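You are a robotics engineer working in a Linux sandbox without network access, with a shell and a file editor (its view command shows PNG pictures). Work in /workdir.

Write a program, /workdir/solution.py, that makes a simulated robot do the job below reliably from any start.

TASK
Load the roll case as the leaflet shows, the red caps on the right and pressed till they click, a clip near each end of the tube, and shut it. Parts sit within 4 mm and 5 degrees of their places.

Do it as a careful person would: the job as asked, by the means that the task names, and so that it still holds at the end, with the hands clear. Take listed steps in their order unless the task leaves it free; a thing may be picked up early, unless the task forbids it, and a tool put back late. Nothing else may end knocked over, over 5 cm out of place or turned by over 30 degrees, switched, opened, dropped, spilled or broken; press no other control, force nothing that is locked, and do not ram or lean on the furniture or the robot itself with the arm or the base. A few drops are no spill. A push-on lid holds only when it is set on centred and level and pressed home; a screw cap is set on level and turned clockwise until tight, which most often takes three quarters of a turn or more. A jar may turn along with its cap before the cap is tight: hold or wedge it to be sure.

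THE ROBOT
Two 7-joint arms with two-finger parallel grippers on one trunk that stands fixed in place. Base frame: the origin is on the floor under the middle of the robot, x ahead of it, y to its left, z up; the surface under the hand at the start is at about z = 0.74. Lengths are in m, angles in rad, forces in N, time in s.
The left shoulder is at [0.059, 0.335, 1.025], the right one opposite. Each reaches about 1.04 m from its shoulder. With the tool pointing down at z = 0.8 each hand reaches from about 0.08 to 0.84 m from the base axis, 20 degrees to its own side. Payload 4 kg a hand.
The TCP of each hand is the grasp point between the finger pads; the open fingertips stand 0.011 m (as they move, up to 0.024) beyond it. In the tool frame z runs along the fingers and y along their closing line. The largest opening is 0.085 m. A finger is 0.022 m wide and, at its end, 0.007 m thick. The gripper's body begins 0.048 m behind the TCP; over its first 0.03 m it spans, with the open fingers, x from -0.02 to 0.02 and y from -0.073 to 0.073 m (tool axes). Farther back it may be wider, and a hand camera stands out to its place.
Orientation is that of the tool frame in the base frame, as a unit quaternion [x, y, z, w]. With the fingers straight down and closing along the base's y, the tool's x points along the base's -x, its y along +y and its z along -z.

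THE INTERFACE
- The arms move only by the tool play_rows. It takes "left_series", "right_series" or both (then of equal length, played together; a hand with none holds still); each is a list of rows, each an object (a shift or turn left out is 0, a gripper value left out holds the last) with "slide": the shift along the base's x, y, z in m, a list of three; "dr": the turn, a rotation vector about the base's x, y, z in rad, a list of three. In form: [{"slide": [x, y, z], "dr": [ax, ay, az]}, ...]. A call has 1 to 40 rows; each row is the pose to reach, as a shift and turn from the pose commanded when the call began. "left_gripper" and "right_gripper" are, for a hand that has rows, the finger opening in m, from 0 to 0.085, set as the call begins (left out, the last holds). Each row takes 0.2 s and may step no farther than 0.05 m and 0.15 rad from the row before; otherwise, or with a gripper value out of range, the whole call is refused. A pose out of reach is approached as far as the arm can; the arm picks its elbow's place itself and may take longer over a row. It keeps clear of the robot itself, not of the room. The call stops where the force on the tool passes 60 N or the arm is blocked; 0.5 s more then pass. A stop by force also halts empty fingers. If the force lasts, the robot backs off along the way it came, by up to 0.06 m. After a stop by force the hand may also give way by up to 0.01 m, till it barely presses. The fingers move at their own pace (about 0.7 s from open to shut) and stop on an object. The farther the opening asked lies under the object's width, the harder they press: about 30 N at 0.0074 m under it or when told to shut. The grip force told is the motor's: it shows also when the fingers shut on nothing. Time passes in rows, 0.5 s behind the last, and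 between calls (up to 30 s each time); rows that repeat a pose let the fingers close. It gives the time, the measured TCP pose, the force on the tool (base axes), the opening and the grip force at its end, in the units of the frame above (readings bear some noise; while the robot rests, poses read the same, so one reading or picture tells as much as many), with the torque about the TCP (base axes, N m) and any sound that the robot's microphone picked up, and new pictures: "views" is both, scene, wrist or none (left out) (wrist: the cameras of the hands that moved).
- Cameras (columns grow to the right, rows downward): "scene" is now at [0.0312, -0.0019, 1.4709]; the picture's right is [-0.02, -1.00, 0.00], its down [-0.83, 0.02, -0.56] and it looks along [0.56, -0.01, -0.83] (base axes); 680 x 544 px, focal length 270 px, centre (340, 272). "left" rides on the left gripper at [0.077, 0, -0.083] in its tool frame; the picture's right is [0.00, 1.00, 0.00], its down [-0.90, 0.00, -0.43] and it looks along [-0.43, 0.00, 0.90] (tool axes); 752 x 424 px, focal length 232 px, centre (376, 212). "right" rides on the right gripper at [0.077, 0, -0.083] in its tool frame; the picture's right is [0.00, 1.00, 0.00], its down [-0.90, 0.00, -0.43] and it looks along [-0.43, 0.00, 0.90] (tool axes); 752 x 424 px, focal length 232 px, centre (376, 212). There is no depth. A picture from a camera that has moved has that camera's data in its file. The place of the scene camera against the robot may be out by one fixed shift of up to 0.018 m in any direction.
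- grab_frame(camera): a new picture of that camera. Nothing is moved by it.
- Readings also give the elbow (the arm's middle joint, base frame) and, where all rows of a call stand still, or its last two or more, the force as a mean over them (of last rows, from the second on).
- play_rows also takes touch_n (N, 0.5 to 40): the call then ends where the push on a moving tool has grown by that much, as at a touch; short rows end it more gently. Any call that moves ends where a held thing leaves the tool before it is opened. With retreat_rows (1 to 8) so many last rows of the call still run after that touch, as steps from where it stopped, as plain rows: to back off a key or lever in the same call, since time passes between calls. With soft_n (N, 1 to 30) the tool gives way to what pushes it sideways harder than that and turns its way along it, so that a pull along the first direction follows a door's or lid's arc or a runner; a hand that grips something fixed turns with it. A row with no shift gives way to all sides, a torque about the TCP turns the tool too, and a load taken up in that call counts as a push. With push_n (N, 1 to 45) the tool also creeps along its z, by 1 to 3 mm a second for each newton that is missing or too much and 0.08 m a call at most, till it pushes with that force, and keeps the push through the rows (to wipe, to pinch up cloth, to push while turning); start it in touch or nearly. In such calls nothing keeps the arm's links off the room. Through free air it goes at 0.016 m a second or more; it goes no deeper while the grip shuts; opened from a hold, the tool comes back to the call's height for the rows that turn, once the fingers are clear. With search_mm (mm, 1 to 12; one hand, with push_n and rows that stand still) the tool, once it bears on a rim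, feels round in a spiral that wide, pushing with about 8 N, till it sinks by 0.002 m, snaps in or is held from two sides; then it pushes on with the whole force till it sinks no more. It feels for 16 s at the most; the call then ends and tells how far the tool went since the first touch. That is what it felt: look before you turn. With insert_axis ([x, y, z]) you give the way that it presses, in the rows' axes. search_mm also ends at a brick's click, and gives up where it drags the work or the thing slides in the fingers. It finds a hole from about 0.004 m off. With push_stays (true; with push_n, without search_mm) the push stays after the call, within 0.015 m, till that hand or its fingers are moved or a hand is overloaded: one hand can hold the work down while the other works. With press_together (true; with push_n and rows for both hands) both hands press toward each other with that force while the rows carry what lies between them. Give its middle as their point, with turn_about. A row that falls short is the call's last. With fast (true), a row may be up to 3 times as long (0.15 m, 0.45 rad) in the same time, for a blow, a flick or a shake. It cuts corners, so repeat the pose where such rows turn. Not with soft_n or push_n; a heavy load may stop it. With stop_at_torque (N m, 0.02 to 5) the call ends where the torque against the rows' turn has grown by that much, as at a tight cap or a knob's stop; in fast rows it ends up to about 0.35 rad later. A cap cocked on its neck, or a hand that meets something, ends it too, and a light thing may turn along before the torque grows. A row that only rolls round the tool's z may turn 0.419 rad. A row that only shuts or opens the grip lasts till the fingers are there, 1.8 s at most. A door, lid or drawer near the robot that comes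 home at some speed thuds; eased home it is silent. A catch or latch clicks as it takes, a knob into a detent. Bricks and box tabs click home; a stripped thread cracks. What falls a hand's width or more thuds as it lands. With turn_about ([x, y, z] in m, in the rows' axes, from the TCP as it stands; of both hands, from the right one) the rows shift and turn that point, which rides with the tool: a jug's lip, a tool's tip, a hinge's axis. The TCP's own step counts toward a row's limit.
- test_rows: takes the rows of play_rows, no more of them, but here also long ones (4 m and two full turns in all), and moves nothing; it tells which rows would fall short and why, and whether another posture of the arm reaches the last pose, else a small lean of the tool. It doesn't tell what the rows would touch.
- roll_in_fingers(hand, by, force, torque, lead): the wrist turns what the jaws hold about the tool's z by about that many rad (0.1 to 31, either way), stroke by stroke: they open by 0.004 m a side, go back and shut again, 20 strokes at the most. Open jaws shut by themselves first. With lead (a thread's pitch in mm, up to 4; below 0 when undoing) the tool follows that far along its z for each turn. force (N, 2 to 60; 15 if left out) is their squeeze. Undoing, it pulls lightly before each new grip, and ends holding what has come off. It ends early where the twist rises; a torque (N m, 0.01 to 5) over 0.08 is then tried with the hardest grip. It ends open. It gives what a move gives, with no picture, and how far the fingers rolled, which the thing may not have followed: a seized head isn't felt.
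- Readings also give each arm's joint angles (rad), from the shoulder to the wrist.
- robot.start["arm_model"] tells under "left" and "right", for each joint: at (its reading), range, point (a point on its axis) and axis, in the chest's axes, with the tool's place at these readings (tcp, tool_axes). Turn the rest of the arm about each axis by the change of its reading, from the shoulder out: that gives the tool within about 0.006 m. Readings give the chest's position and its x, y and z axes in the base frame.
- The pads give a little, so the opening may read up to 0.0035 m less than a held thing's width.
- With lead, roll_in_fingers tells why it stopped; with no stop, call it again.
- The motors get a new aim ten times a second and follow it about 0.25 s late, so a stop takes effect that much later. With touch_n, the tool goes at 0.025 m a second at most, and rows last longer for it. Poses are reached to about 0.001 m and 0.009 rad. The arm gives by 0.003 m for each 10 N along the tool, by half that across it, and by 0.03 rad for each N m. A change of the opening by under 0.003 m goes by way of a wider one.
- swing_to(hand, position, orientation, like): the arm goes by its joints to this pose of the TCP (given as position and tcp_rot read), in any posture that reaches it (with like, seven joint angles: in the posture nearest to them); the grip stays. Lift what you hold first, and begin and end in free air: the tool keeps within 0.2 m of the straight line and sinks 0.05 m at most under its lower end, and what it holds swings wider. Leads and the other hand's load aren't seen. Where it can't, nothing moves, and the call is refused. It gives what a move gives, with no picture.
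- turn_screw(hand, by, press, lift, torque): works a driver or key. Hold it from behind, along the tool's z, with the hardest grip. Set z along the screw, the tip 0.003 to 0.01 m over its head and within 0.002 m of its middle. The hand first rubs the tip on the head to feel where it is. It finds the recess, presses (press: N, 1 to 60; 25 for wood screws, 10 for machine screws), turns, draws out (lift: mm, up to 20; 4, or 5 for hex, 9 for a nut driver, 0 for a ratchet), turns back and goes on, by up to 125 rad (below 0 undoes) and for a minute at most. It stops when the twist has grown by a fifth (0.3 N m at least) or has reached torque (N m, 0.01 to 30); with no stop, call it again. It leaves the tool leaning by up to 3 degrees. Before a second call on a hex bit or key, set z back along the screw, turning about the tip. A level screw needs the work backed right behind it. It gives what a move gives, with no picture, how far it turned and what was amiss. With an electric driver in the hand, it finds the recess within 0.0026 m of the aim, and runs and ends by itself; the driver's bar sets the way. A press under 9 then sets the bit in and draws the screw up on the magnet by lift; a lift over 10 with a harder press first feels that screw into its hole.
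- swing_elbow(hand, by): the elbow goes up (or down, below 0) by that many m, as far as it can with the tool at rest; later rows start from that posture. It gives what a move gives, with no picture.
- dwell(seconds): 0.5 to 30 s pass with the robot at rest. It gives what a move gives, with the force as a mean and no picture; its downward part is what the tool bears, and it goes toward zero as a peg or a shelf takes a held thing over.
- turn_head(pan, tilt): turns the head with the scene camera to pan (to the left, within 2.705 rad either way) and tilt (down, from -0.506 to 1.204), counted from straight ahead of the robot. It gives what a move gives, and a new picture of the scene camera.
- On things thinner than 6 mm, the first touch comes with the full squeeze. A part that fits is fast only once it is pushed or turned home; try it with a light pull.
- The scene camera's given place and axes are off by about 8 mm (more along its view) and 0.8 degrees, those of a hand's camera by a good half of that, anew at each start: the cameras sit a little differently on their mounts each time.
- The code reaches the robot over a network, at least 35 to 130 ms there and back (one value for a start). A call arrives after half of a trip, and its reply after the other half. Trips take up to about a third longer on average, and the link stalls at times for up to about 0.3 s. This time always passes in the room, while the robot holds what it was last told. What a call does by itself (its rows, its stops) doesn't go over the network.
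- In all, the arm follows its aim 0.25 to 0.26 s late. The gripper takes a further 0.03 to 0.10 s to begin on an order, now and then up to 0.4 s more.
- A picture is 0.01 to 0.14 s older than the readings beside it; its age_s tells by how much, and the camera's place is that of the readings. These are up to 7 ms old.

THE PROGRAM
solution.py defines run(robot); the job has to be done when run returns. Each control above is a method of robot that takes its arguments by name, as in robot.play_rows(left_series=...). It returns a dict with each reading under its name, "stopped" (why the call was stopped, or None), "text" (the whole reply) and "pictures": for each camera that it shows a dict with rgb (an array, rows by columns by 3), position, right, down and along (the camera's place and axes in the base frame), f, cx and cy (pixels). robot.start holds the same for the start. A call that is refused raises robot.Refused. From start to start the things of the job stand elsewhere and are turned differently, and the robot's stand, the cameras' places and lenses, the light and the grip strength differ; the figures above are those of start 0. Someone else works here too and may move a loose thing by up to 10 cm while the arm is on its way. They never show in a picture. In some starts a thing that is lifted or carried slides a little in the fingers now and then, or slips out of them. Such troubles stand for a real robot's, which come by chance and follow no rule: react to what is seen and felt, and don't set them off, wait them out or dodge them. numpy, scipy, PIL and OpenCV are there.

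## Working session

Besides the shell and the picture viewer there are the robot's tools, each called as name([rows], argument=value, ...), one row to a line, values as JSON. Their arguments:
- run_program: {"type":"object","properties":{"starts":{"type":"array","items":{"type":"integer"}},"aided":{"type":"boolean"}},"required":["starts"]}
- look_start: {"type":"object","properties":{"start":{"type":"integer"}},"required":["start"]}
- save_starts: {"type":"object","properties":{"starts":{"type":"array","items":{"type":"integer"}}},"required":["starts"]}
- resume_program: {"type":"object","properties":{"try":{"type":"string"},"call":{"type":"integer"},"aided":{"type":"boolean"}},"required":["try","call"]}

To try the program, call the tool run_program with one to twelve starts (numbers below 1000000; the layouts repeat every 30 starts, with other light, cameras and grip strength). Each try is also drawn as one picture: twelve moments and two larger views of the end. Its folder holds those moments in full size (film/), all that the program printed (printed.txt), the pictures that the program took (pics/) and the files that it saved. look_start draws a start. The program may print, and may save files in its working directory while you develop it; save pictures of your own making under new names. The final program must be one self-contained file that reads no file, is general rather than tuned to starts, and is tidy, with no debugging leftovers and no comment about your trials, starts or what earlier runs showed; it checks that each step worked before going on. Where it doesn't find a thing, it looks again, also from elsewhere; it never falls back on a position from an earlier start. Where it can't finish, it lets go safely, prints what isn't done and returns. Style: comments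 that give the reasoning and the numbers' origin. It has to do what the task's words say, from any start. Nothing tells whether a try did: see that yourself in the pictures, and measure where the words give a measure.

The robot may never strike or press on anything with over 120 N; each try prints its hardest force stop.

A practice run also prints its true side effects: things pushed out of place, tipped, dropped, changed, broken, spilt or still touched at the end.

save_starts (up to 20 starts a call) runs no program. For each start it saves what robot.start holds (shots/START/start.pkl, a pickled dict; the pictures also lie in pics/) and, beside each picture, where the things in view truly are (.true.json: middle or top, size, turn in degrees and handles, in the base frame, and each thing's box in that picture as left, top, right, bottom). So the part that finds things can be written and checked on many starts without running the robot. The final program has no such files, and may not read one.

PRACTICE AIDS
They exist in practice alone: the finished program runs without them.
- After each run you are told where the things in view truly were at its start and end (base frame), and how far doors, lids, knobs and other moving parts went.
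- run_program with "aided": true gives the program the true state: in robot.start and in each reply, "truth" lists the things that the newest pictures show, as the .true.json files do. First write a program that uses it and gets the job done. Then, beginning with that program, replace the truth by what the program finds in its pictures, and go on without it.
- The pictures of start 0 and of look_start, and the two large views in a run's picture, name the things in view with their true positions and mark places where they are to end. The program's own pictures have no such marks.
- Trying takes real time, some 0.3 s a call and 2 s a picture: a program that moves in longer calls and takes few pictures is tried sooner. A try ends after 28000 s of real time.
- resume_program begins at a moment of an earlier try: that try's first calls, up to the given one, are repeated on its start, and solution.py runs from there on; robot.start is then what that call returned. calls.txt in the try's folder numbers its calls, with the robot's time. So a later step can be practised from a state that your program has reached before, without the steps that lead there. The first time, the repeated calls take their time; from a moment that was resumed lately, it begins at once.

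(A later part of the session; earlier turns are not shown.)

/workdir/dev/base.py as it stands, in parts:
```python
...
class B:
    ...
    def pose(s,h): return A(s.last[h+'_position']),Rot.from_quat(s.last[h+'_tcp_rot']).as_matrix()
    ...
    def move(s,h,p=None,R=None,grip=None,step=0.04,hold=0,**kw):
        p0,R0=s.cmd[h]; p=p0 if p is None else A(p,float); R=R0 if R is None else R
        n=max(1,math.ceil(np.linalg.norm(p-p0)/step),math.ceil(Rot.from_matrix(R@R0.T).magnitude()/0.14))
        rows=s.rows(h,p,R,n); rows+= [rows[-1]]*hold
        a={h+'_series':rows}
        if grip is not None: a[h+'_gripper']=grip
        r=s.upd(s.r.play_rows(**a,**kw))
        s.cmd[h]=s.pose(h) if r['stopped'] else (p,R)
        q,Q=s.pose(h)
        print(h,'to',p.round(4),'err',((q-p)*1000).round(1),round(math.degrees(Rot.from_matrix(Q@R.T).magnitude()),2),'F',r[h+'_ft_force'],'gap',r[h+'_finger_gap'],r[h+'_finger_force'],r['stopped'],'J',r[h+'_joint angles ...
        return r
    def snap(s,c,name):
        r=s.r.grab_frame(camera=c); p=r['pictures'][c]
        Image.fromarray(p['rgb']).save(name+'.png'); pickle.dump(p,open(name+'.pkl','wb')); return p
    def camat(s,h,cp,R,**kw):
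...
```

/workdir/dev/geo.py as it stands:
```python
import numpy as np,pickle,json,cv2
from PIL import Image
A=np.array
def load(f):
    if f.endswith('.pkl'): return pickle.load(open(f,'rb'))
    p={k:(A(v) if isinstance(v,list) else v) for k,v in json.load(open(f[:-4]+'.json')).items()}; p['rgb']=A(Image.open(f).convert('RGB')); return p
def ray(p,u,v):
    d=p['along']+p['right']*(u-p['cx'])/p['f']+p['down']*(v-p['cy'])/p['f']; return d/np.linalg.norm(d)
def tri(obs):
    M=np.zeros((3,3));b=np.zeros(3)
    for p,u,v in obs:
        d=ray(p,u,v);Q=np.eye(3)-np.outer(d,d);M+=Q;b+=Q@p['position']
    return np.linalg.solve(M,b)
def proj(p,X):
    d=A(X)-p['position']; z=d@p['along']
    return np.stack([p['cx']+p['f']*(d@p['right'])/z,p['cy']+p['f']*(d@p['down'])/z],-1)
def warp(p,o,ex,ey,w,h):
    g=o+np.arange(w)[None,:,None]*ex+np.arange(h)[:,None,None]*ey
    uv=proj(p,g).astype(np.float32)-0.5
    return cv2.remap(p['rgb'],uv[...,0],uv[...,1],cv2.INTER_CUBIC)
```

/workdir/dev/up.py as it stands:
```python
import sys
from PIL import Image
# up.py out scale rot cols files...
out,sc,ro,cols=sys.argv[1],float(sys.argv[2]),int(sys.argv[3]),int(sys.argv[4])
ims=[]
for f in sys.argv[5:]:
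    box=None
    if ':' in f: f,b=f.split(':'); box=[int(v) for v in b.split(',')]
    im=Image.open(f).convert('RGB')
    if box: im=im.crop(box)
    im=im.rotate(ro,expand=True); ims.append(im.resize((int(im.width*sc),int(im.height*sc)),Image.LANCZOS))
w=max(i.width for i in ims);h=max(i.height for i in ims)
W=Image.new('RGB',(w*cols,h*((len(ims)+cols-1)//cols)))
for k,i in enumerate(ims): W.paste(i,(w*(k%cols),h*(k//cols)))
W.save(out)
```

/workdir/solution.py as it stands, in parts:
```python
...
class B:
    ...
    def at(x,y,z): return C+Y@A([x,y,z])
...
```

```bash
cd /workdir/runs/005_start0; cut -c1-200 printed.txt | head -24; python3 - <<'E'
import sys; sys.path.insert(0,'/workdir/dev')
from geo import *
o=A([0.7819,0.1469,0.74]); ex=A([0.0507,0.4166,0]); ey=A([0.1443,-0.0158,0.258])
W,H=1680,1188
acc=np.zeros((H,W,3));best=np.full((H,W),1e9)
for i in range(9):
    p=load(f'leaf{i}.pkl')
    O=o+ex+ey
    im=warp(p,O,-ex/W,-ey/H,W,H)
    g=O+np.arange(W)[None,:,None]*(-ex/W)+np.arange(H)[:,None,None]*(-ey/H)
    uv=proj(p,g); d=(g-p['position'])@p['along']
    bad=(uv[...,0]<2)|(uv[...,0]>750)|(uv[...,1]<2)|(uv[...,1]>340)|((uv[...,1]>240)&(abs(uv[...,0]-376)>65))
    sc=np.hypot(uv[...,0]-376,uv[...,1]-190)+1e4*bad+d*1000
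    m=sc<best; acc[m]=im[m]; best[m]=sc[m]
Image.fromarray(acc.astype(np.uint8)).save('/workdir/dev/leaflet.png')
E
```

```text
left to [0.6723 0.2962 0.9758] err [-0.9 -0.2  0. ] 0.33 F [-0.3, -0.2, 0.0] gap 0.0853 0.0 None J [-0.19, 0.426, -0.279, 1.918, 1.04, 0.045, 2.225]
left to [0.9127 0.238  1.0213] err [0.6 0.5 0.7] 0.3 F [0.2, -0.6, -0.1] gap 0.0853 0.0 None J [-0.134, 0.99, -0.73, 0.81, 0.857, 0.744, 2.77]
left to [0.9254 0.3422 1.0213] err [ 0.4 -0.3  1.1] 0.28 F [0.0, -0.3, -0.6] gap 0.0853 0.1 None J [-0.297, 1.038, -0.824, 0.74, 0.789, 0.768, 2.998]
left to [0.9381 0.4463 1.0213] err [ -2.3 -29.3   0.6] 0.25 F [0.5, -0.1, 0.2] gap 0.0853 0.1 None J [-0.41, 1.3, -1.696, 0.585, 1.588, 1.08, 3.054]
left to [0.8948 0.4511 0.9439] err [ -2.4 -28.1  -0.1] 0.25 F [-0.6, -0.1, 0.0] gap 0.0853 0.0 None J [-0.607, 1.382, -1.628, 1.009, 1.696, 0.97, 2.782]
left to [0.8821 0.3469 0.9439] err [ -4.  -28.5  -0.2] 0.25 F [0.2, -0.1, -0.1] gap 0.0853 0.1 None J [-0.497, 1.342, -1.571, 1.14, 1.805, 1.002, 2.496]
left to [0.8694 0.2428 0.9439] err [ -1.6 -28.8  -2.5] 0.14 F [0.2, -0.3, 0.2] gap 0.0853 0.1 None J [-0.332, 1.319, -1.525, 1.161, 1.881, 1.052, 2.297]
left to [0.8261 0.2475 0.8665] err [ -2.9 -27.1  -1.1] 0.14 F [-0.4, -0.1, 0.9] gap 0.0853 0.0 None J [-0.421, 1.396, -1.459, 1.421, 2.059, 1.025, 2.056]
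left to [0.8388 0.3517 0.8665] err [ -3.3 -27.3  -2.1] 0.2 F [0.4, -0.4, 0.6] gap 0.0853 0.1 None J [-0.6, 1.415, -1.48, 1.393, 1.974, 0.925, 2.269]
left to [0.8515 0.4558 0.8665] err [ -3.5 -28.3  -1.2] 0.14 F [0.3, -0.1, 0.4] gap 0.0853 0.0 None J [-0.733, 1.443, -1.508, 1.281, 1.824, 0.845, 2.567]
left to [0.6123 0.3662 1.0458] err [ -0.8 -28.2  -2.5] 0.32 F [0.2, -0.5, 0.7] gap 0.0853 0.0 None J [-1.012, 1.004, -1.84, 1.963, 1.623, 1.122, 2.073]
left to [0.45 0.45 1.05] err [ -1.7 -27.1   0.9] 0.34 F [0.6, -0.1, 0.0] gap 0.0853 0.0 None J [-1.045, 0.909, -1.838, 1.562, 0.892, 1.782, 2.459]
right to [ 0.5438 -0.0874  0.95  ] err [-0.6 -1.1  0.3] 0.11 F [0.9, -0.4, 0.2] gap 0.0851 0.1 None J [-0.051, 0.883, -1.129, 1.274, 0.782, 1.438, 2.135]
right to [ 0.5248 -0.118   0.85  ] err [ 3.2  5.3 18.7] 16.95 F [-0.3, -0.4, -0.1] gap 0.0851 0.1 None J [-0.094, 1.576, -2.049, 1.494, 1.618, 2.049, 3.061]
right to [ 0.5848 -0.116   0.85  ] err [-56.7   3.2  18.8] 17.11 F [0.6, -1.3, 0.4] gap 0.0851 0.0 None J [-0.094, 1.576, -2.049, 1.494, 1.618, 2.049, 3.061]
right to [ 0.6148 -0.1149  0.85  ] err [-84.7   2.1  18.8] 17.53 F [0.4, 0.2, 0.5] gap 0.0851 0.1 None J [-0.094, 1.574, -2.047, 1.487, 1.62, 2.046, 3.06]
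right to [ 0.612 -0.035  0.85 ] err [-86.1   0.4  18.8] 17.53 F [-0.7, -0.3, -0.5] gap 0.0851 0.1 None J [0.023, 1.414, -1.784, 1.347, 1.463, 1.813, 3.04]
right to [ 0.522  -0.0381  0.85  ] err [-84.5   1.6  19.4] 17.53 F [0.2, 0.4, 0.3] gap 0.0851 0.0 None J [0.0, 1.356, -1.756, 1.634, 1.344, 1.74, 2.77]
right to [0.5185 0.0618 0.83  ] err [-84.6   2.1  21.2] 17.53 F [0.4, -0.3, -0.1] gap 0.0851 0.1 None J [0.239, 1.381, -1.682, 1.4, 1.401, 1.714, 2.779]
right to [0.6085 0.065  0.83  ] err [-85.9   2.6  21.3] 17.53 F [0.5, -0.1, -1.0] gap 0.0851 0.1 None J [0.271, 1.445, -1.761, 1.094, 1.545, 1.798, 3.061]
right to [0.5303 0.0122 0.88  ] err [-85.7   2.1  19.5] 17.74 F [-0.9, 0.1, 0.0] gap 0.0851 0.1 None J [0.113, 1.216, -1.614, 1.449, 1.223, 1.656, 1.283]
right to [ 0.5338 -0.0877  0.88  ] err [-86.2   0.9  18.6] 17.74 F [-0.3, -0.6, -0.2] gap 0.0851 0.1 None J [-0.145, 1.208, -1.682, 1.665, 1.197, 1.644, 1.314]
right to [0.5203 0.0119 0.85  ] err [-85.3   2.8  19.7] 17.37 F [0.4, -0.4, -0.1] gap 0.0851 0.1 None J [0.113, 1.1, -1.372, 1.517, 1.082, 1.414, -0.244]
right to [0.6102 0.015  0.85  ] err [-85.7   2.1  17.7] 17.37 F [0.4, -0.6, 0.1] gap 0.0851 0.0 None J [0.138, 1.173, -1.335, 1.223, 1.114, 1.497, 0.005]
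```

View /workdir/dev/leaflet.png

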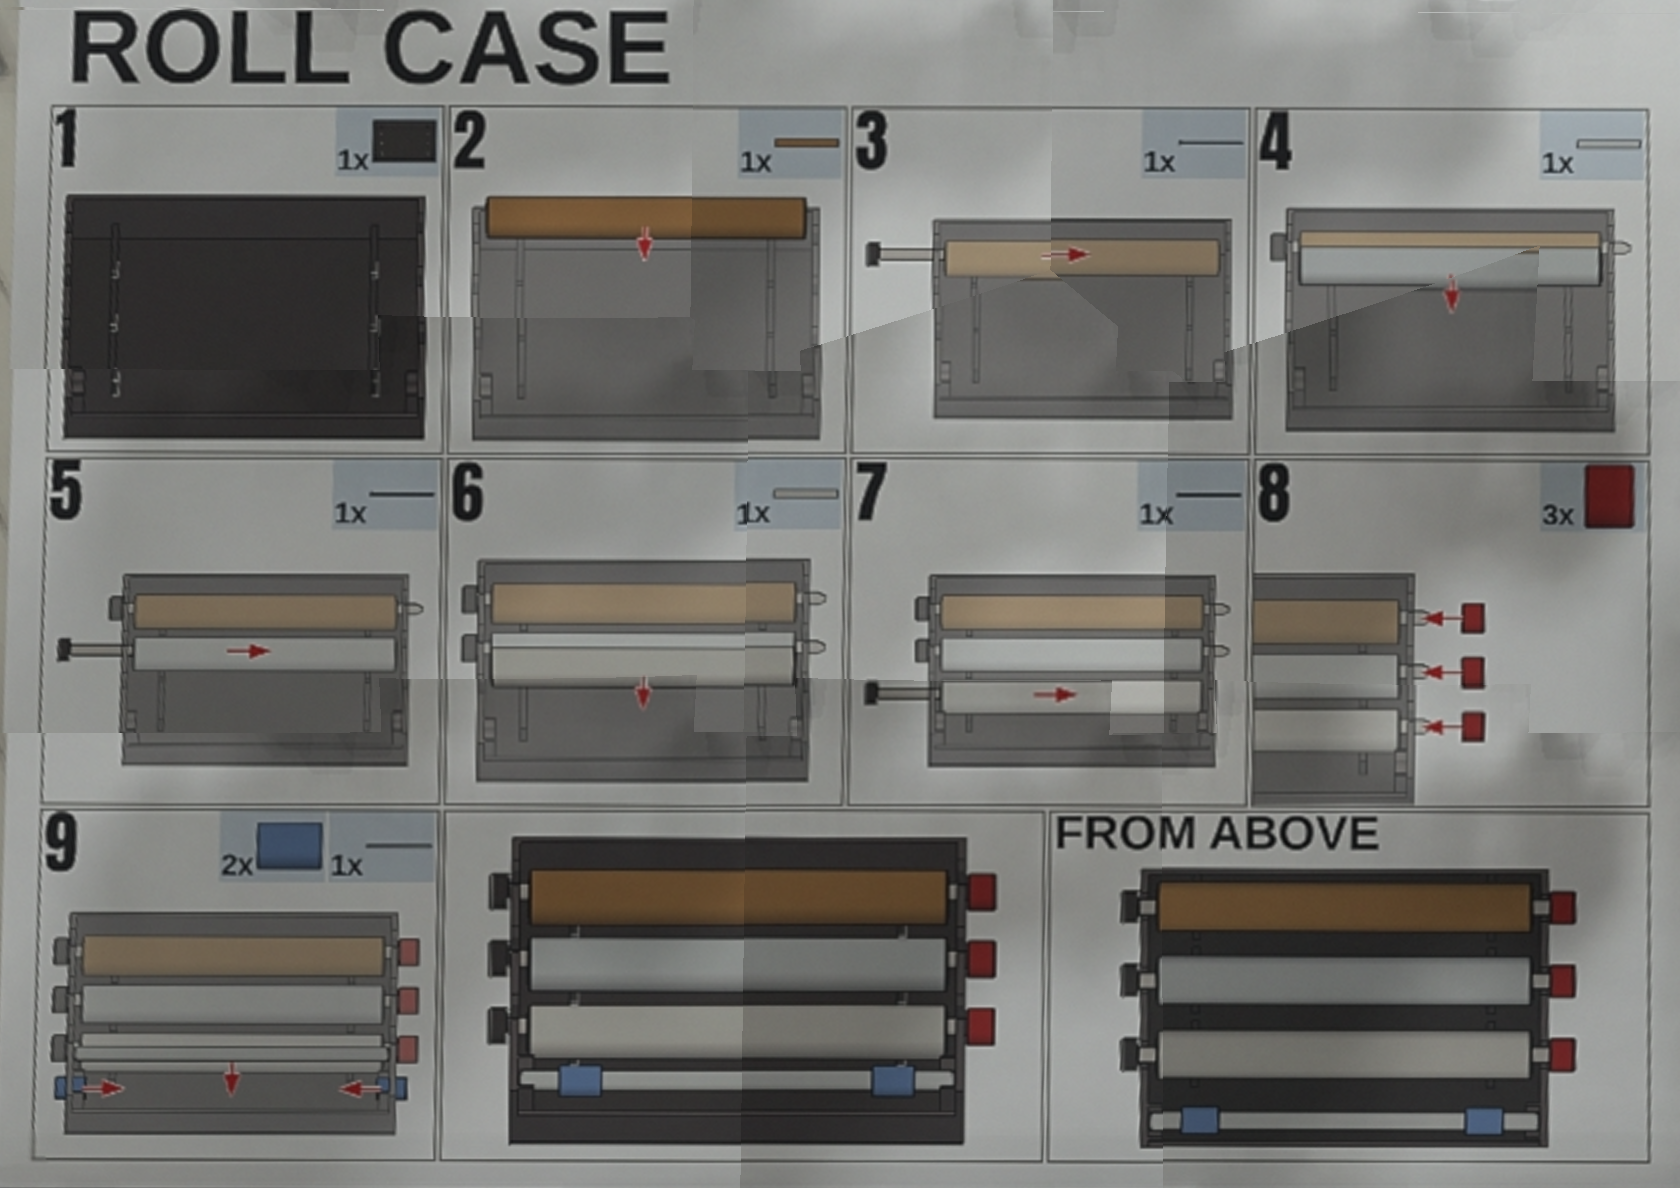

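```bash
cd /workdir/runs/005_start0; ls film; python3 -c "
from PIL import Image
import cv2,scipy,numpy;print(cv2.__version__,scipy.__version__,numpy.__version__)
im=Image.open('film.png');print(im.size)
w,h=im.size
im.crop((0,int(h*0.55),w,h)).save('/workdir/dev/a.png')"; python3 ../../dev/up.py ../../dev/b.png 1.0 180 2 case9.png case11.png case12.png case13.png case17.png case18.png lid1.png lid2.png
```

```text
00_0s.png
01_7s.png
02_18s.png
03_24s.png
04_32s.png
05_37s.png
06_50s.png
07_55s.png
08_60s.png
09_66s.png
10_80s.png
11_82s.png
4.12.0 1.16.1 2.3.5
(1280, 1000)
```

View /workdir/dev/a.png

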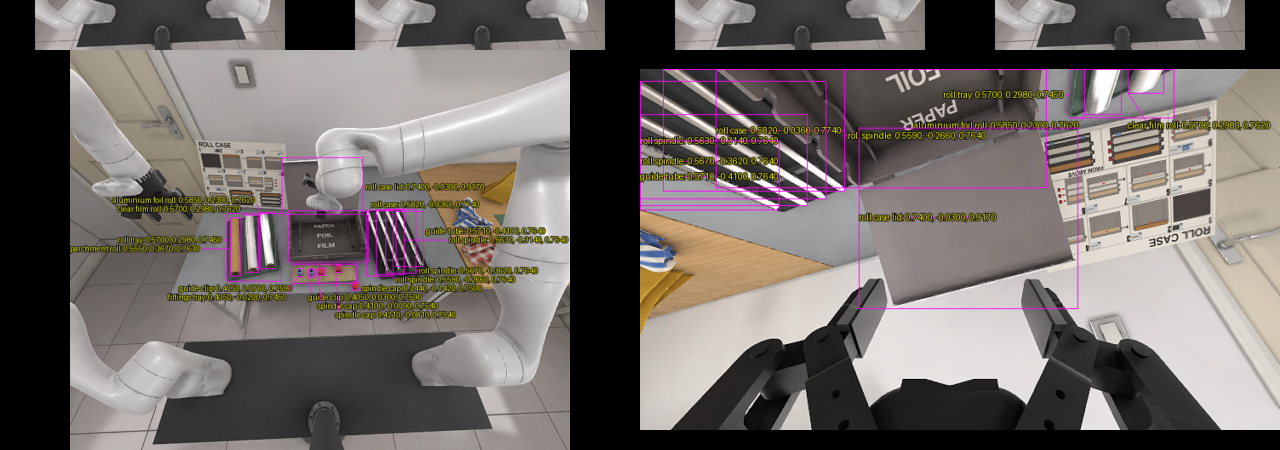

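View /workdir/dev/b.png

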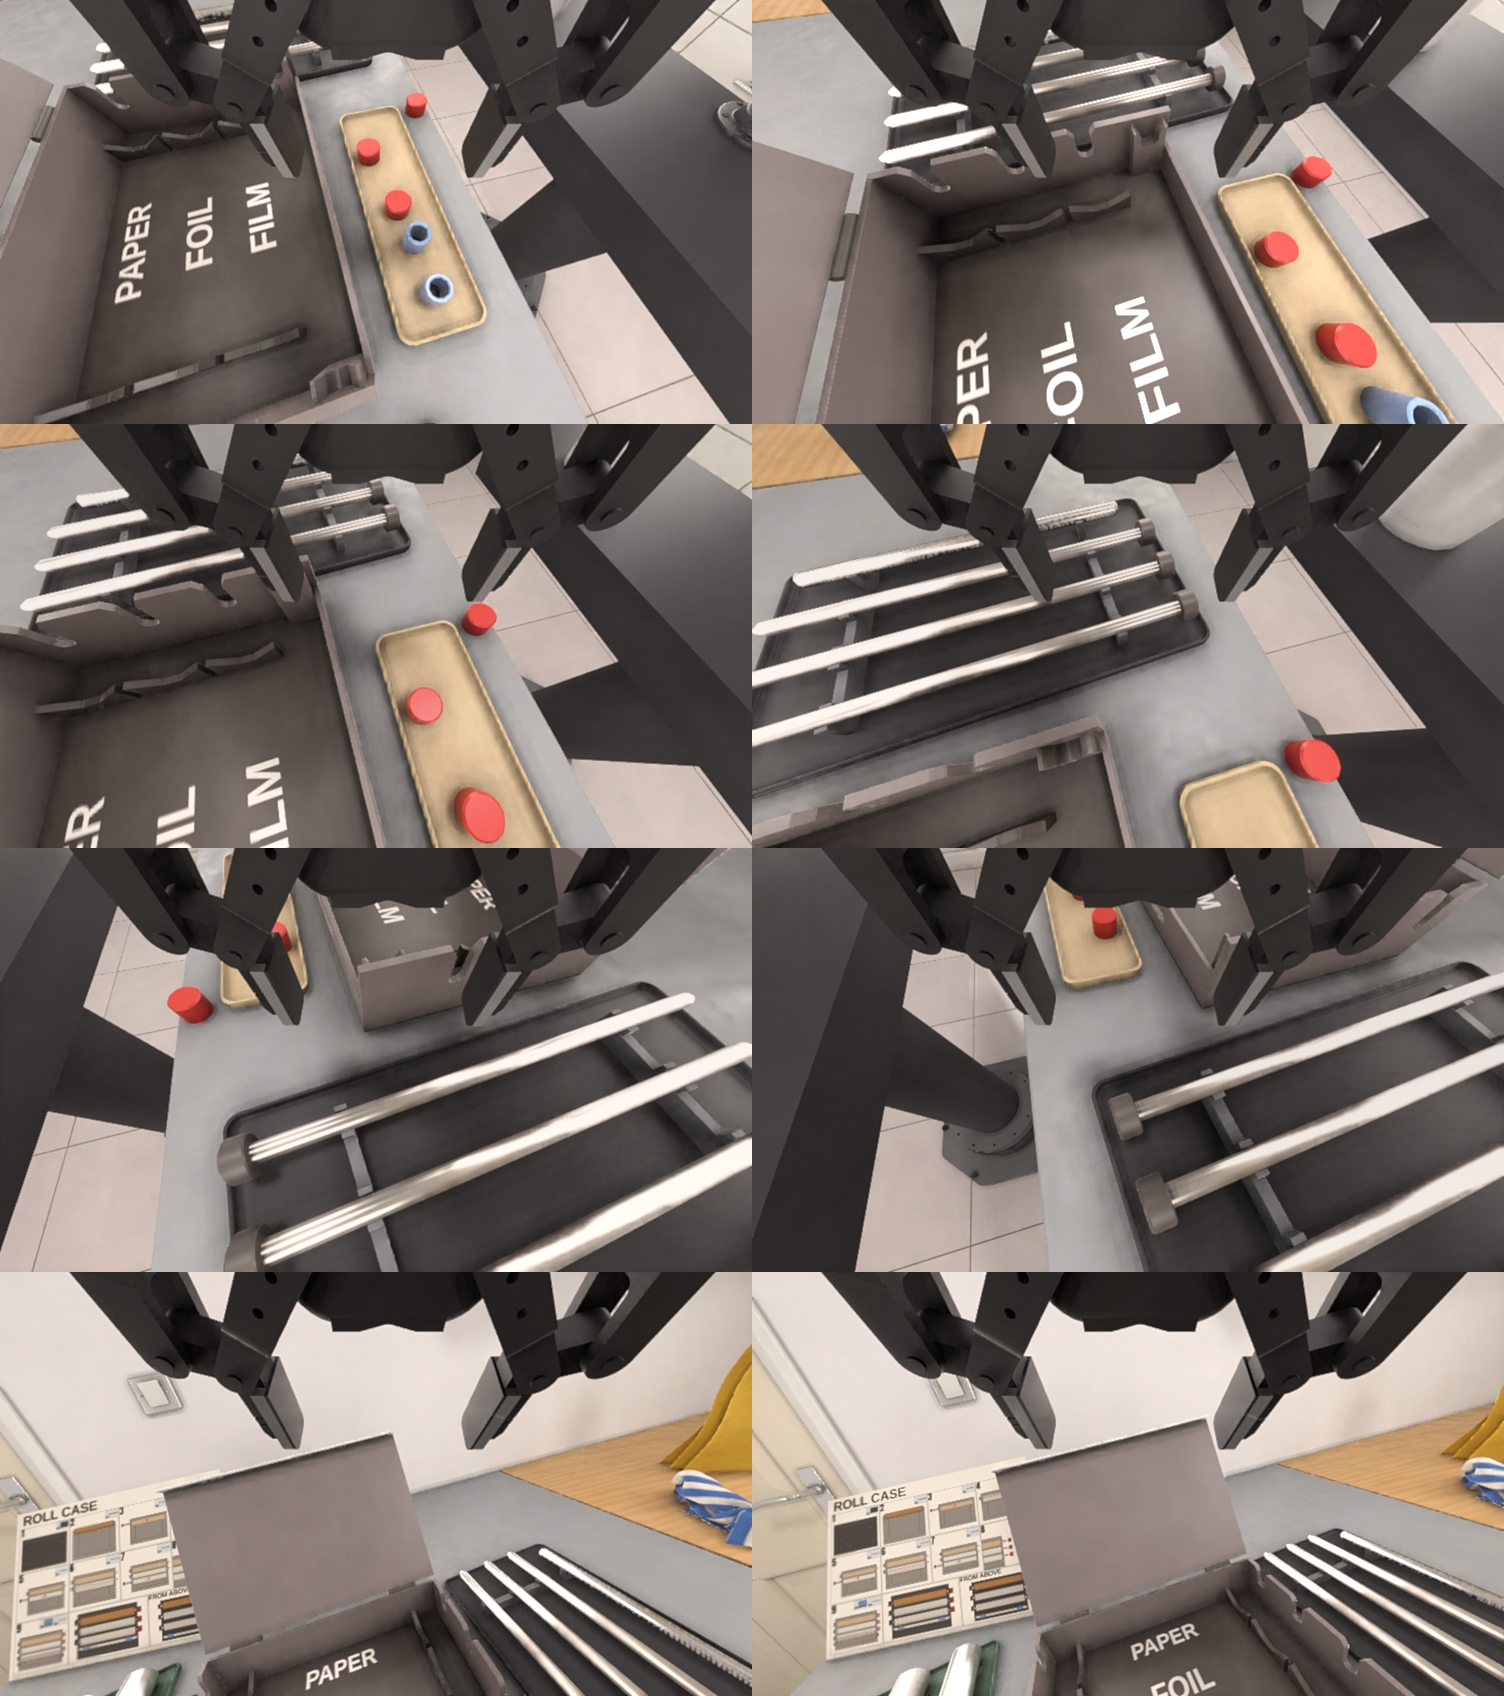

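```bash
cd /workdir; python3 - <<'E'
import sys; sys.path.insert(0,'/workdir/dev')
from geo import *
W=Image.new('RGB',(400*5,215*6))
for s in range(30):
    p=load(f'shots/{s}/pics/000_scene.png')
    im=warp(p,A([0.82,0.6,0.755]),A([0,-0.003,0]),A([-0.003,0,0]),400,215)
    W.paste(Image.fromarray(im),(400*(s%5),215*(s//5)))
W.save('dev/a.png')
import collections
for s in range(30):
    T={}
    for c in ('scene','left','right'):
        for t in json.load(open(f'shots/{s}/pics/000_{c}.true.json'))['things']:
            T[(t['name'],tuple(t['centre']))]=t
    T=list(T.values())
    print(s,[t['name'][:4] for t in sorted(T,key=lambda t:-t['centre'][1]) if t['name'].endswith('roll')],[t['name'][:5] for t in sorted(T,key=lambda t:-t['centre'][1]) if t['name'] in('roll spindle','guide tube')],[(t['name'][-4:],t['centre'][0],t['centre'][1],t['tilt']) for t in T if t['name'] in('guide clip','spindle cap') and (t['foot_top_z'][0]<0.742 or t['tilt'])],set(t['now'] for t in T if 'now' in t), len(set((t['name'],tuple(t['size'])) for t in T if 'size' in t and 'tray' not in t['name'])),hash(tuple(sorted(set(tuple(t['size']) for t in T if 'size' in t and 'tray' not in t['name']))))%1000)
E
```

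```text
0 ['parc', 'clea', 'alum'] ['roll ', 'roll ', 'roll ', 'guide'] [(' cap', 0.344, -0.142, 0)] {112.0} 8 23
1 ['parc', 'clea', 'alum'] ['roll ', 'roll ', 'roll ', 'guide'] [('clip', 0.312, 0.098, 0), (' cap', 0.383, -0.227, 0)] {112.0} 8 23
2 ['parc', 'clea', 'alum'] ['roll ', 'roll ', 'roll ', 'guide'] [(' cap', 0.217, -0.144, 0)] {112.0} 8 23
3 ['parc', 'clea', 'alum'] ['roll ', 'roll ', 'roll ', 'guide'] [('clip', 0.304, 0.012, 0), (' cap', 0.322, -0.28, 0)] {112.0} 8 23
4 ['parc', 'clea', 'alum'] ['roll ', 'roll ', 'roll ', 'guide'] [('clip', 0.267, 0.09, 0), (' cap', 0.29, -0.232, 0)] {112.0} 8 23
5 ['parc', 'clea', 'alum'] ['roll ', 'roll ', 'roll ', 'guide'] [(' cap', 0.322, -0.168, 0)] {112.0} 8 23
6 ['parc', 'clea', 'alum'] ['roll ', 'roll ', 'roll ', 'guide'] [('clip', 0.344, 0.106, 0)] {112.0} 8 23
7 ['parc', 'clea', 'alum'] ['roll ', 'roll ', 'roll ', 'guide'] [('clip', 0.282, 0.049, 0), (' cap', 0.289, -0.287, 0)] {112.0} 8 23
8 ['parc', 'clea', 'alum'] ['roll ', 'roll ', 'roll ', 'guide'] [('clip', 0.399, 0.128, 0), (' cap', 0.347, -0.176, 0)] {112.0} 8 23
9 ['parc', 'clea', 'alum'] ['roll ', 'roll ', 'roll ', 'guide'] [('clip', 0.265, 0.124, 0)] {112.0} 8 23
10 ['parc', 'clea', 'alum'] ['roll ', 'roll ', 'roll ', 'guide'] [(' cap', 0.278, -0.146, 0)] {112.0} 8 23
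11 ['parc', 'clea', 'alum'] ['roll ', 'roll ', 'roll ', 'guide'] [('clip', 0.364, 0.194, 0), (' cap', 0.3, -0.021, 0), (' cap', 0.286, -0.119, 0)] {112.0} 8 23
12 ['parc', 'clea', 'alum'] ['roll ', 'roll ', 'roll ', 'guide'] [('clip', 0.394, 0.156, 0), (' cap', 0.343, -0.122, 0)] {112.0} 8 23
13 ['parc', 'clea', 'alum'] ['roll ', 'roll ', 'roll ', 'guide'] [('clip', 0.256, 0.162, 0), (' cap', 0.243, 0.049, 0), (' cap', 0.246, -0.142, 0)] {112.0} 8 23
14 ['parc', 'clea', 'alum'] ['roll ', 'roll ', 'roll ', 'guide'] [('clip', 0.361, 0.18, 0), (' cap', 0.34, -0.101, 0)] {112.0} 8 23
15 ['parc', 'clea', 'alum'] ['roll ', 'roll ', 'roll ', 'guide'] [(' cap', 0.298, 0.041, 0), (' cap', 0.365, -0.098, 0)] {112.0} 8 23
16 ['parc', 'clea', 'alum'] ['roll ', 'roll ', 'roll ', 'guide'] [(' cap', 0.382, -0.102, 0)] {112.0} 8 23
17 ['parc', 'clea', 'alum'] ['roll ', 'roll ', 'roll ', 'guide'] [('clip', 0.3, 0.176, 0), ('clip', 0.287, 0.071, 0)] {112.0} 8 23
18 ['parc', 'clea', 'alum'] ['roll ', 'roll ', 'roll ', 'guide'] [('clip', 0.408, 0.151, 0), (' cap', 0.369, -0.186, 0)] {112.0} 8 23
19 ['parc', 'clea', 'alum'] ['roll ', 'roll ', 'roll ', 'guide'] [('clip', 0.335, 0.129, 0)] {112.0} 8 23
20 ['parc', 'clea', 'alum'] ['roll ', 'roll ', 'roll ', 'guide'] [('clip', 0.264, 0.122, 0)] {112.0} 8 23
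21 ['parc', 'clea', 'alum'] ['roll ', 'roll ', 'roll ', 'guide'] [('clip', 0.266, 0.222, 0), ('clip', 0.244, 0.039, 0), (' cap', 0.273, -0.076, 0)] {112.0} 8 23
22 ['parc', 'clea', 'alum'] ['roll ', 'roll ', 'roll ', 'guide'] [('clip', 0.42, 0.043, 0)] {112.0} 8 23
23 ['parc', 'clea', 'alum'] ['roll ', 'roll ', 'roll ', 'guide'] [('clip', 0.337, 0.138, 0), (' cap', 0.298, -0.179, 0)] {112.0} 8 23
24 ['parc', 'clea', 'alum'] ['roll ', 'roll ', 'roll ', 'guide'] [('clip', 0.446, 0.149, 0), (' cap', 0.43, -0.165, 0)] {112.0} 8 23
25 ['parc', 'clea', 'alum'] ['roll ', 'roll ', 'roll ', 'guide'] [('clip', 0.252, 0.134, 0), (' cap', 0.267, -0.185, 0)] {112.0} 8 23
26 ['parc', 'clea', 'alum'] ['roll ', 'roll ', 'roll ', 'guide'] [('clip', 0.307, 0.2, 0), (' cap', 0.397, -0.148, 0)] set() 8 23
27 ['parc', 'clea', 'alum'] ['roll ', 'roll ', 'roll ', 'guide'] [('clip', 0.322, 0.195, 90), (' cap', 0.253, -0.12, 0)] {112.0} 8 23
28 ['parc', 'clea', 'alum'] ['roll ', 'roll ', 'roll ', 'guide'] [('clip', 0.308, 0.205, 0), ('clip', 0.305, 0.091, 0), (' cap', 0.315, -0.141, 0)] {112.0} 8 23
29 ['parc', 'clea', 'alum'] ['roll ', 'roll ', 'roll ', 'guide'] [('clip', 0.295, 0.158, 0)] {112.0} 8 23
```

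View /workdir/dev/a.png

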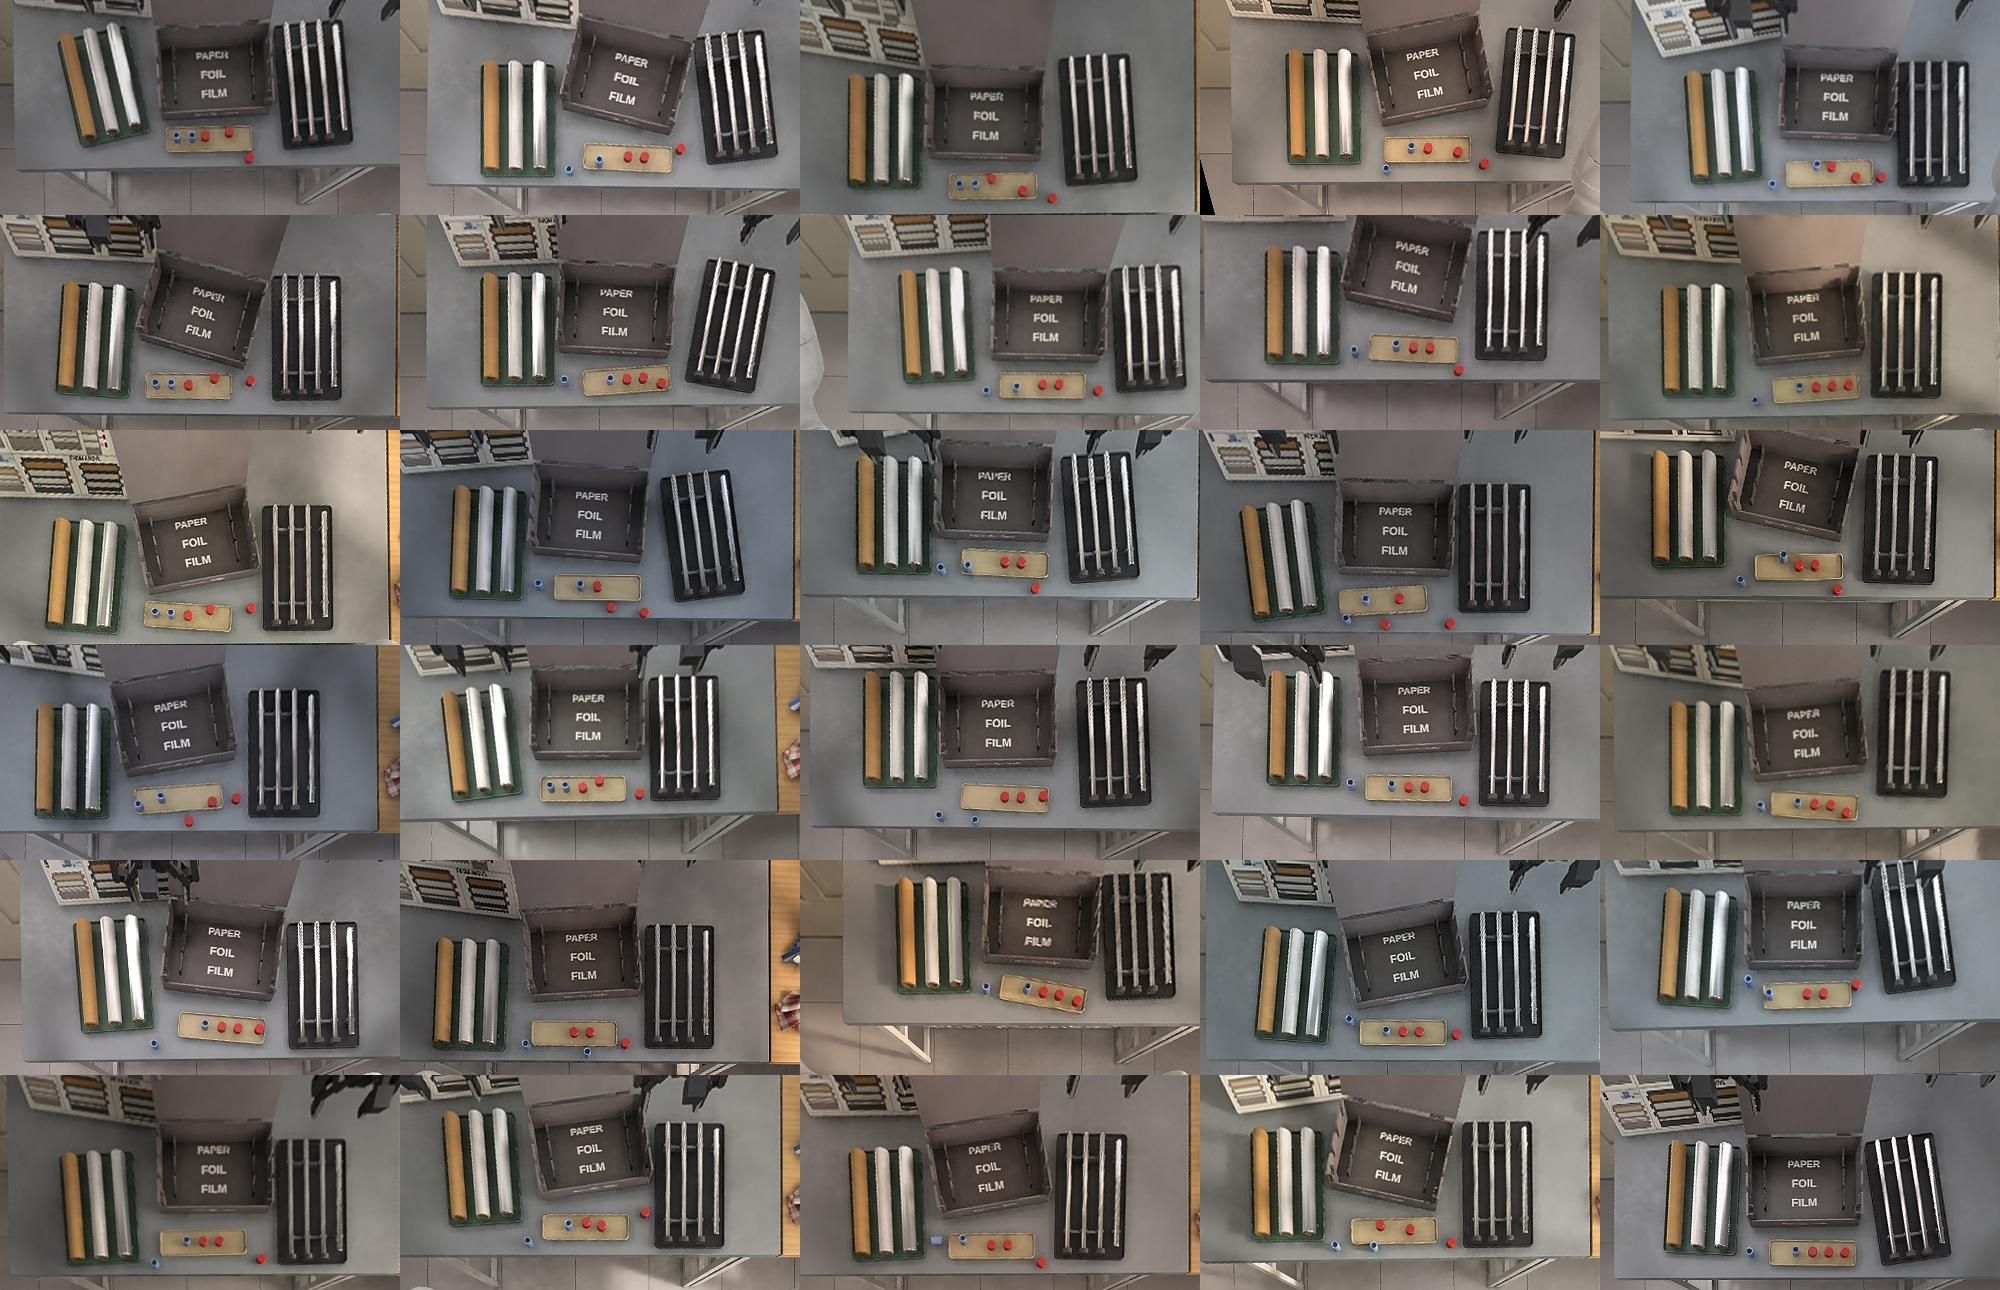

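```bash
cd /workdir; cat > dev/kin.py <<'E'
import numpy as np,pickle,math
from scipy.spatial.transform import Rotation as Rot
A=np.array
DOWN=np.diag([-1.,1,-1])
def rv(w):
    t=math.sqrt(w[0]**2+w[1]**2+w[2]**2)
    if t<1e-12: return np.eye(3)
    x,y,z=w[0]/t,w[1]/t,w[2]/t;K=A([[0,-z,y],[z,0,-x],[-y,x,0]]);return np.eye(3)+math.sin(t)*K+(1-math.cos(t))*K@K
def rot(ax,deg):
    ax={'x':[1,0,0],'y':[0,1,0],'z':[0,0,1]}[ax] if isinstance(ax,str) else ax
    ax=A(ax,float); return rv(ax/np.linalg.norm(ax)*math.radians(deg))
class Kin:
    def __init__(s,start,h):
        m=start['arm_model'][h]; c=A(start['chest position'])
        s.at=A(m['at']);s.rng=A(m['range']);s.pt=A(m['point'])+c;s.ax=A(m['axis']);s.ax/=np.linalg.norm(s.ax,axis=1)[:,None];s.tcp=A(m['tcp'])+c;s.R=A(m['tool_axes']).T
    def fk(s,q):
        R=np.eye(3);t=np.zeros(3);P=[];X=[]
        for i in range(7):
            p=R@s.pt[i]+t;a=R@s.ax[i];P.append(p);X.append(a)
            Q=rv(a*(q[i]-s.at[i]));R=Q@R;t=Q@(t-p)+p
        return R@s.tcp+t,R@s.R,A(P),A(X)
    def ik(s,p,R,q,it=60):
        q=A(q,float)
        for k in range(it):
            x,Q,P,X=s.fk(q)
            e=np.r_[p-x,0.3*Rot.from_matrix(R@Q.T).as_rotvec()]
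            if np.linalg.norm(e)<2e-4: break
            J=np.r_[np.cross(X,x-P).T,0.3*X.T]
            d=J.T@np.linalg.solve(J@J.T+1e-4*np.eye(6),e)
            q=np.clip(q+d/max(1,abs(d).max()/0.3),s.rng[:,0],s.rng[:,1])
        return q,np.linalg.norm(e)
if __name__=='__main__':
    st=pickle.load(open('shots/0/start.pkl','rb'))
    k=Kin(st,'right')
    for q,p in (([0.086, 0.944, -1.082, 1.176, 0.806, 1.443, 2.093],[0.5486,-0.0365,0.9314]),([-0.192, 1.318, -0.991, 0.541, 0.948, 1.511, 2.887],[0.7604,-0.3325,0.8129]),([-0.737, 0.857, -1.129, 2.089, 1.03, 0.922, 2.142],[0.4206,-0.3319,0.8096])):
        print((k.fk(q)[0]-p)*1000)
    print(np.linalg.norm(np.diff(np.r_[k.pt,[k.tcp]],axis=0),axis=1))
    for h in('left','right'):
        k=Kin(st,h);x,R,P,X=k.fk(np.zeros(7));print(h,x.round(3),R.round(2),X.round(2))
E
python3 dev/kin.py; grep -n "" runs/005_start0/calls.txt | sed -n 24,34p | cut -c1-250
```

```text
[0.31951678 0.52303358 0.5605689 ]
[ 0.04684149 -0.51278622 -0.33439422]
[-0.3771973  -0.83141391 -0.17603216]
[0.12851311 0.2105314  0.21049525 0.20847978 0.10602552 0.16750003
 0.14200007]
left [0.06  0.329 2.07 ] [[-1. -0.  0.]
 [ 0. -1.  0.]
 [ 0.  0.  1.]] [[ 0.  0. -1.]
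 [ 0.  1.  0.]
 [-0.  0.  1.]
 [ 0.  1. -0.]
 [-0.  0.  1.]
 [ 0.  1. -0.]
 [ 0.  0.  1.]]
right [ 0.06  -0.329  2.07 ] [[-1.  0. -0.]
 [-0. -1.  0.]
 [-0.  0.  1.]] [[ 0.  0.  1.]
 [ 0.  1.  0.]
 [ 0. -0. -1.]
 [-0.  1. -0.]
 [ 0. -0. -1.]
 [-0.  1. -0.]
 [ 0. -0. -1.]]
24:24 31.9 s grab_frame
25:25 32.7 s play_rows
26:26 32.8 s grab_frame
27:27 33.7 s play_rows
28:28 33.8 s grab_frame
29:29 35.4 s play_rows
30:30 35.4 s grab_frame
31:31 37.1 s play_rows
32:32 37.2 s grab_frame
33:33 38.9 s play_rows
34:34 39.0 s grab_frame
```

```bash
cd /workdir; python3 - <<'E'
s=open('dev/base.py').read()
s=s.replace("        q,Q=s.pose(h)\n","        q,Q=s.pose(h)\n        if 'short' in r['text']: print([l for l in r['text'].split('\\n') if 'short' in l])\n        if np.linalg.norm(q-p)>0.008: s.cmd[h]=(q,Q)\n")
s=s.replace("pickle.dump(p,open(name+'.pkl','wb'))","p['tool']=s.pose(c) if c!='scene' else None; pickle.dump(p,open(name+'.pkl','wb'))")
open('dev/base.py','w').write(s)
E
cat dev/base.py > solution.py; cat >> solution.py <<'E'
def run(robot):
    b=B(robot)
    print(robot.grab_frame(camera='left').keys())
    C=A([0.582,-0.036,0]); Y=rot('z',2)
    def at(x,y,z): return C+Y@A([x,y,z])
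    b.move('left',[0.45,0.45,1.05],DOWN)
    for h,sg in(('right',-1),('left',1)):
        b.move(h,at(-0.04,0.05*sg,0.97),DOWN)
        k=0
        for x,y,z,a,t in [(-0.0,-0.0,0.87,0,0),(0.02,-0.07,0.85,0,0),(0.02,0.07,0.85,0,0),(0.0,0.02,0.86,0,20),(0.0,0.0,0.87,45,0),(0,0,0.87,90,0),(0,0.1,0.84,90,0),(0.02,0.11,0.83,90,-25),(-0.06,0.11,0.83,90,-25),(0,0.04,0.86,90,-25),(-0.03,0,0.87,135,0),(-0.06,0,0.87,180,0),(-0.06,0.1,0.87,180,0),(-0.06,0.1,0.87,230,0),(-0.04,0.14,0.87,270,0),(-0.04,0.17,0.83,270,0),(0.03,0.17,0.83,270,0),(0.03,0.19,0.82,270,-30),(-0.04,0.19,0.82,270,-30),(-0.04,0.19,0.95,180,0),(-0.04,0.2,0.95,90,0)]:
            b.move(h,at(x,y*sg,z),Y@rot('z',a*sg)@rot('y',t)@DOWN,hold=2); b.snap(h,f'{h}{k}'); k+=1
        T=A([0.45,0.40*sg,1.0]); b.move(h,T,DOWN)
        for i in range(3):
            b.move(h,hold=2)
        for i in range(4):
            b.move(h,b.cmd[h][0]+T-b.pose(h)[0]); print('   res',((b.pose(h)[0]-T)*1000).round(1))
        for i in range(5):
            b.move(h,b.cmd[h][0]+[0.0005,0,0]); print('   res',((b.pose(h)[0]-T)*1000).round(1))
E
```

```text
(no output)
```

run_program(starts=[0], aided=true)

```text
start 0: the program ran to its end; ended at 125 s after 114 calls; force stops 0; side effects: none; picture: runs/006_start0/film.png
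truly, at the start (base frame, m): roll case middle [0.582, -0.036, 0.774], turned -88.0 degrees; clear film roll middle [0.57, 0.298, 0.762], turned -78.0 degrees; aluminium foil roll middle [0.585, 0.23, 0.762], turned -78.0 degrees; parchment roll middle [0.555, 0.367, 0.763], turned -78.0 degrees; roll spindle middle [0.559, -0.266, 0.764], turned -86.0 degrees; roll spindle middle [0.563, -0.314, 0.764], turned -86.0 degrees; roll spindle middle [0.567, -0.362, 0.764], turned -86.0 degrees; guide tube middle [0.571, -0.41, 0.764], turned -86.0 degrees; guide clip middle [0.405, 0.076, 0.759], turned -90.0 degrees; guide clip middle [0.405, 0.03, 0.759], turned -90.0 degrees; spindle cap middle [0.41, -0.009, 0.754], turned -163.0 degrees; spindle cap middle [0.421, -0.081, 0.754], turned 11.0 degrees; spindle cap middle [0.344, -0.142, 0.75], turned 175.0 degrees; roll case lid middle [0.74, -0.03, 0.917], turned to 112.0 degrees (shut 0.0, open 112.0); roll tray middle [0.57, 0.298, 0.745], turned -78.0 degrees; spindle tray middle [0.565, -0.337, 0.752], turned -86.0 degrees
truly, at the end (base frame, m): roll case middle [0.582, -0.036, 0.774], turned -88.0 degrees; clear film roll middle [0.57, 0.298, 0.762], turned -78.0 degrees; aluminium foil roll middle [0.585, 0.23, 0.762], turned -78.0 degrees; parchment roll middle [0.555, 0.367, 0.763], turned -78.0 degrees; roll spindle middle [0.559, -0.266, 0.764], turned -86.0 degrees; roll spindle middle [0.563, -0.314, 0.764], turned -86.0 degrees; roll spindle middle [0.567, -0.362, 0.764], turned -86.0 degrees; guide tube middle [0.571, -0.41, 0.764], turned -86.0 degrees; guide clip middle [0.405, 0.076, 0.759], turned -90.0 degrees; guide clip middle [0.405, 0.03, 0.759], turned -90.0 degrees; spindle cap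 middle [0.41, -0.009, 0.754], turned -163.0 degrees; spindle cap middle [0.421, -0.081, 0.754], turned 11.0 degrees; spindle cap middle [0.344, -0.142, 0.75], turned 175.0 degrees; spindle tray middle [0.565, -0.337, 0.752], turned -86.0 degrees; roll tray middle [0.57, 0.298, 0.745], turned -78.0 degrees; red tea towel middle [0.458, -0.752, 0.758]
truly, parts that move: roll case lid turns from 0 (shut) to 112 (open) degrees: 112 at the start, 112 to 112 on the way, 112 at the end
.0853 0.1 None J [-0.113, 0.754, -0.246, 1.756, -0.581, 0.679, -1.208]
left to [0.5354 0.1525 0.95  ] err [-0.3  0.7 -0.8] 0.24 F [0.2, -0.2, 0.3] gap 0.0853 0.0 None J [0.162, 0.571, -0.318, 1.429, 0.185, 1.168, -0.538]
left to [0.535  0.1625 0.95  ] err [ 0.2  0.2 -0.3] 0.34 F [0.7, -1.0, 0.4] gap 0.0853 0.1 None J [-0.075, 0.646, -0.714, 1.431, 0.433, 1.222, 0.852]
left to [0.45 0.4  1.  ] err [-1.   0.1 -0.1] 0.16 F [0.4, 1.3, 0.5] gap 0.0853 0.1 None J [-1.021, 0.586, -1.33, 1.691, 0.583, 1.333, 2.728]
left to [0.45 0.4  1.  ] err [-0.5 -0.4 -0.3] 0.2 F [0.1, 0.0, 0.3] gap 0.0853 0.1 None J [-1.019, 0.586, -1.328, 1.691, 0.583, 1.333, 2.726]
left to [0.45 0.4  1.  ] err [-0.5 -0.4 -0.3] 0.2 F [0.1, -0.8, -0.3] gap 0.0853 0.0 None J [-1.019, 0.586, -1.328, 1.691, 0.583, 1.333, 2.726]
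left to [0.45 0.4  1.  ] err [-0.7 -0.2 -0.3] 0.2 F [0.6, 0.0, 0.0] gap 0.0853 0.1 None J [-1.019, 0.586, -1.328, 1.691, 0.583, 1.333, 2.726]
left to [0.4507 0.4002 1.0003] err [-0.4 -0.5  0.6] 0.2 F [-0.7, 0.2, 0.1] gap 0.0853 0.1 None J [-1.016, 0.586, -1.326, 1.686, 0.583, 1.337, 2.726]
   res [ 0.3 -0.3  0.9]
left to [0.4504 0.4005 0.9994] err [0.2 0.4 0.4] 0.2 F [-0.2, 0.7, 0.9] gap 0.0853 0.1 None J [-1.018, 0.588, -1.326, 1.688, 0.585, 1.335, 2.728]
   res [ 0.6  0.9 -0.2]
left to [0.4498 0.3996 0.9996] err [ 0.6 -0.1 -0. ] 0.2 F [-0.2, 0.6, 0.0] gap 0.0853 0.0 None J [-1.016, 0.586, -1.326, 1.689, 0.585, 1.333, 2.724]
   res [ 0.4 -0.5 -0.4]
left to [0.4494 0.4001 1.    ] err [ 1.  -0.6 -0.3] 0.2 F [-0.5, -0.8, 0.0] gap 0.0853 0.1 None J [-1.016, 0.586, -1.326, 1.689, 0.585, 1.333, 2.724]
   res [ 0.4 -0.5 -0.3]
left to [0.4499 0.4001 1.    ] err [ 0.5 -0.6 -0.4] 0.2 F [0.5, -0.9, -0.3] gap 0.0853 0.1 None J [-1.016, 0.586, -1.326, 1.689, 0.585, 1.333, 2.724]
   res [ 0.4 -0.5 -0.4]
left to [0.4504 0.4001 1.    ] err [-0.  -0.6 -0.4] 0.2 F [0.4, -0.2, -1.3] gap 0.0853 0.0 None J [-1.016, 0.586, -1.326, 1.689, 0.585, 1.333, 2.724]
   res [ 0.4 -0.5 -0.4]
left to [0.4509 0.4001 1.    ] err [-0.5 -0.5 -0.4] 0.2 F [0.7, -0.1, -0.1] gap 0.0853 0.0 None J [-1.016, 0.586, -1.326, 1.689, 0.585, 1.333, 2.724]
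   res [ 0.4 -0.4 -0.4]
left to [0.4514 0.4001 1.    ] err [ 0.1 -0.6  0.9] 0.2 F [-0.1, -0.4, 0.0] gap 0.0853 0.1 None J [-1.012, 0.588, -1.325, 1.684, 0.585, 1.339, 2.726]
   res [ 1.5 -0.5  0.9]
left to [0.4519 0.4001 1.    ] err [-0.6 -0.6 -0.6] 0.2 F [-0.9, 0.6, 0.9] gap 0.0853 0.0 None J [-1.012, 0.588, -1.323, 1.686, 0.586, 1.335, 2.724]
   res [ 1.3 -0.5 -0.6]
```

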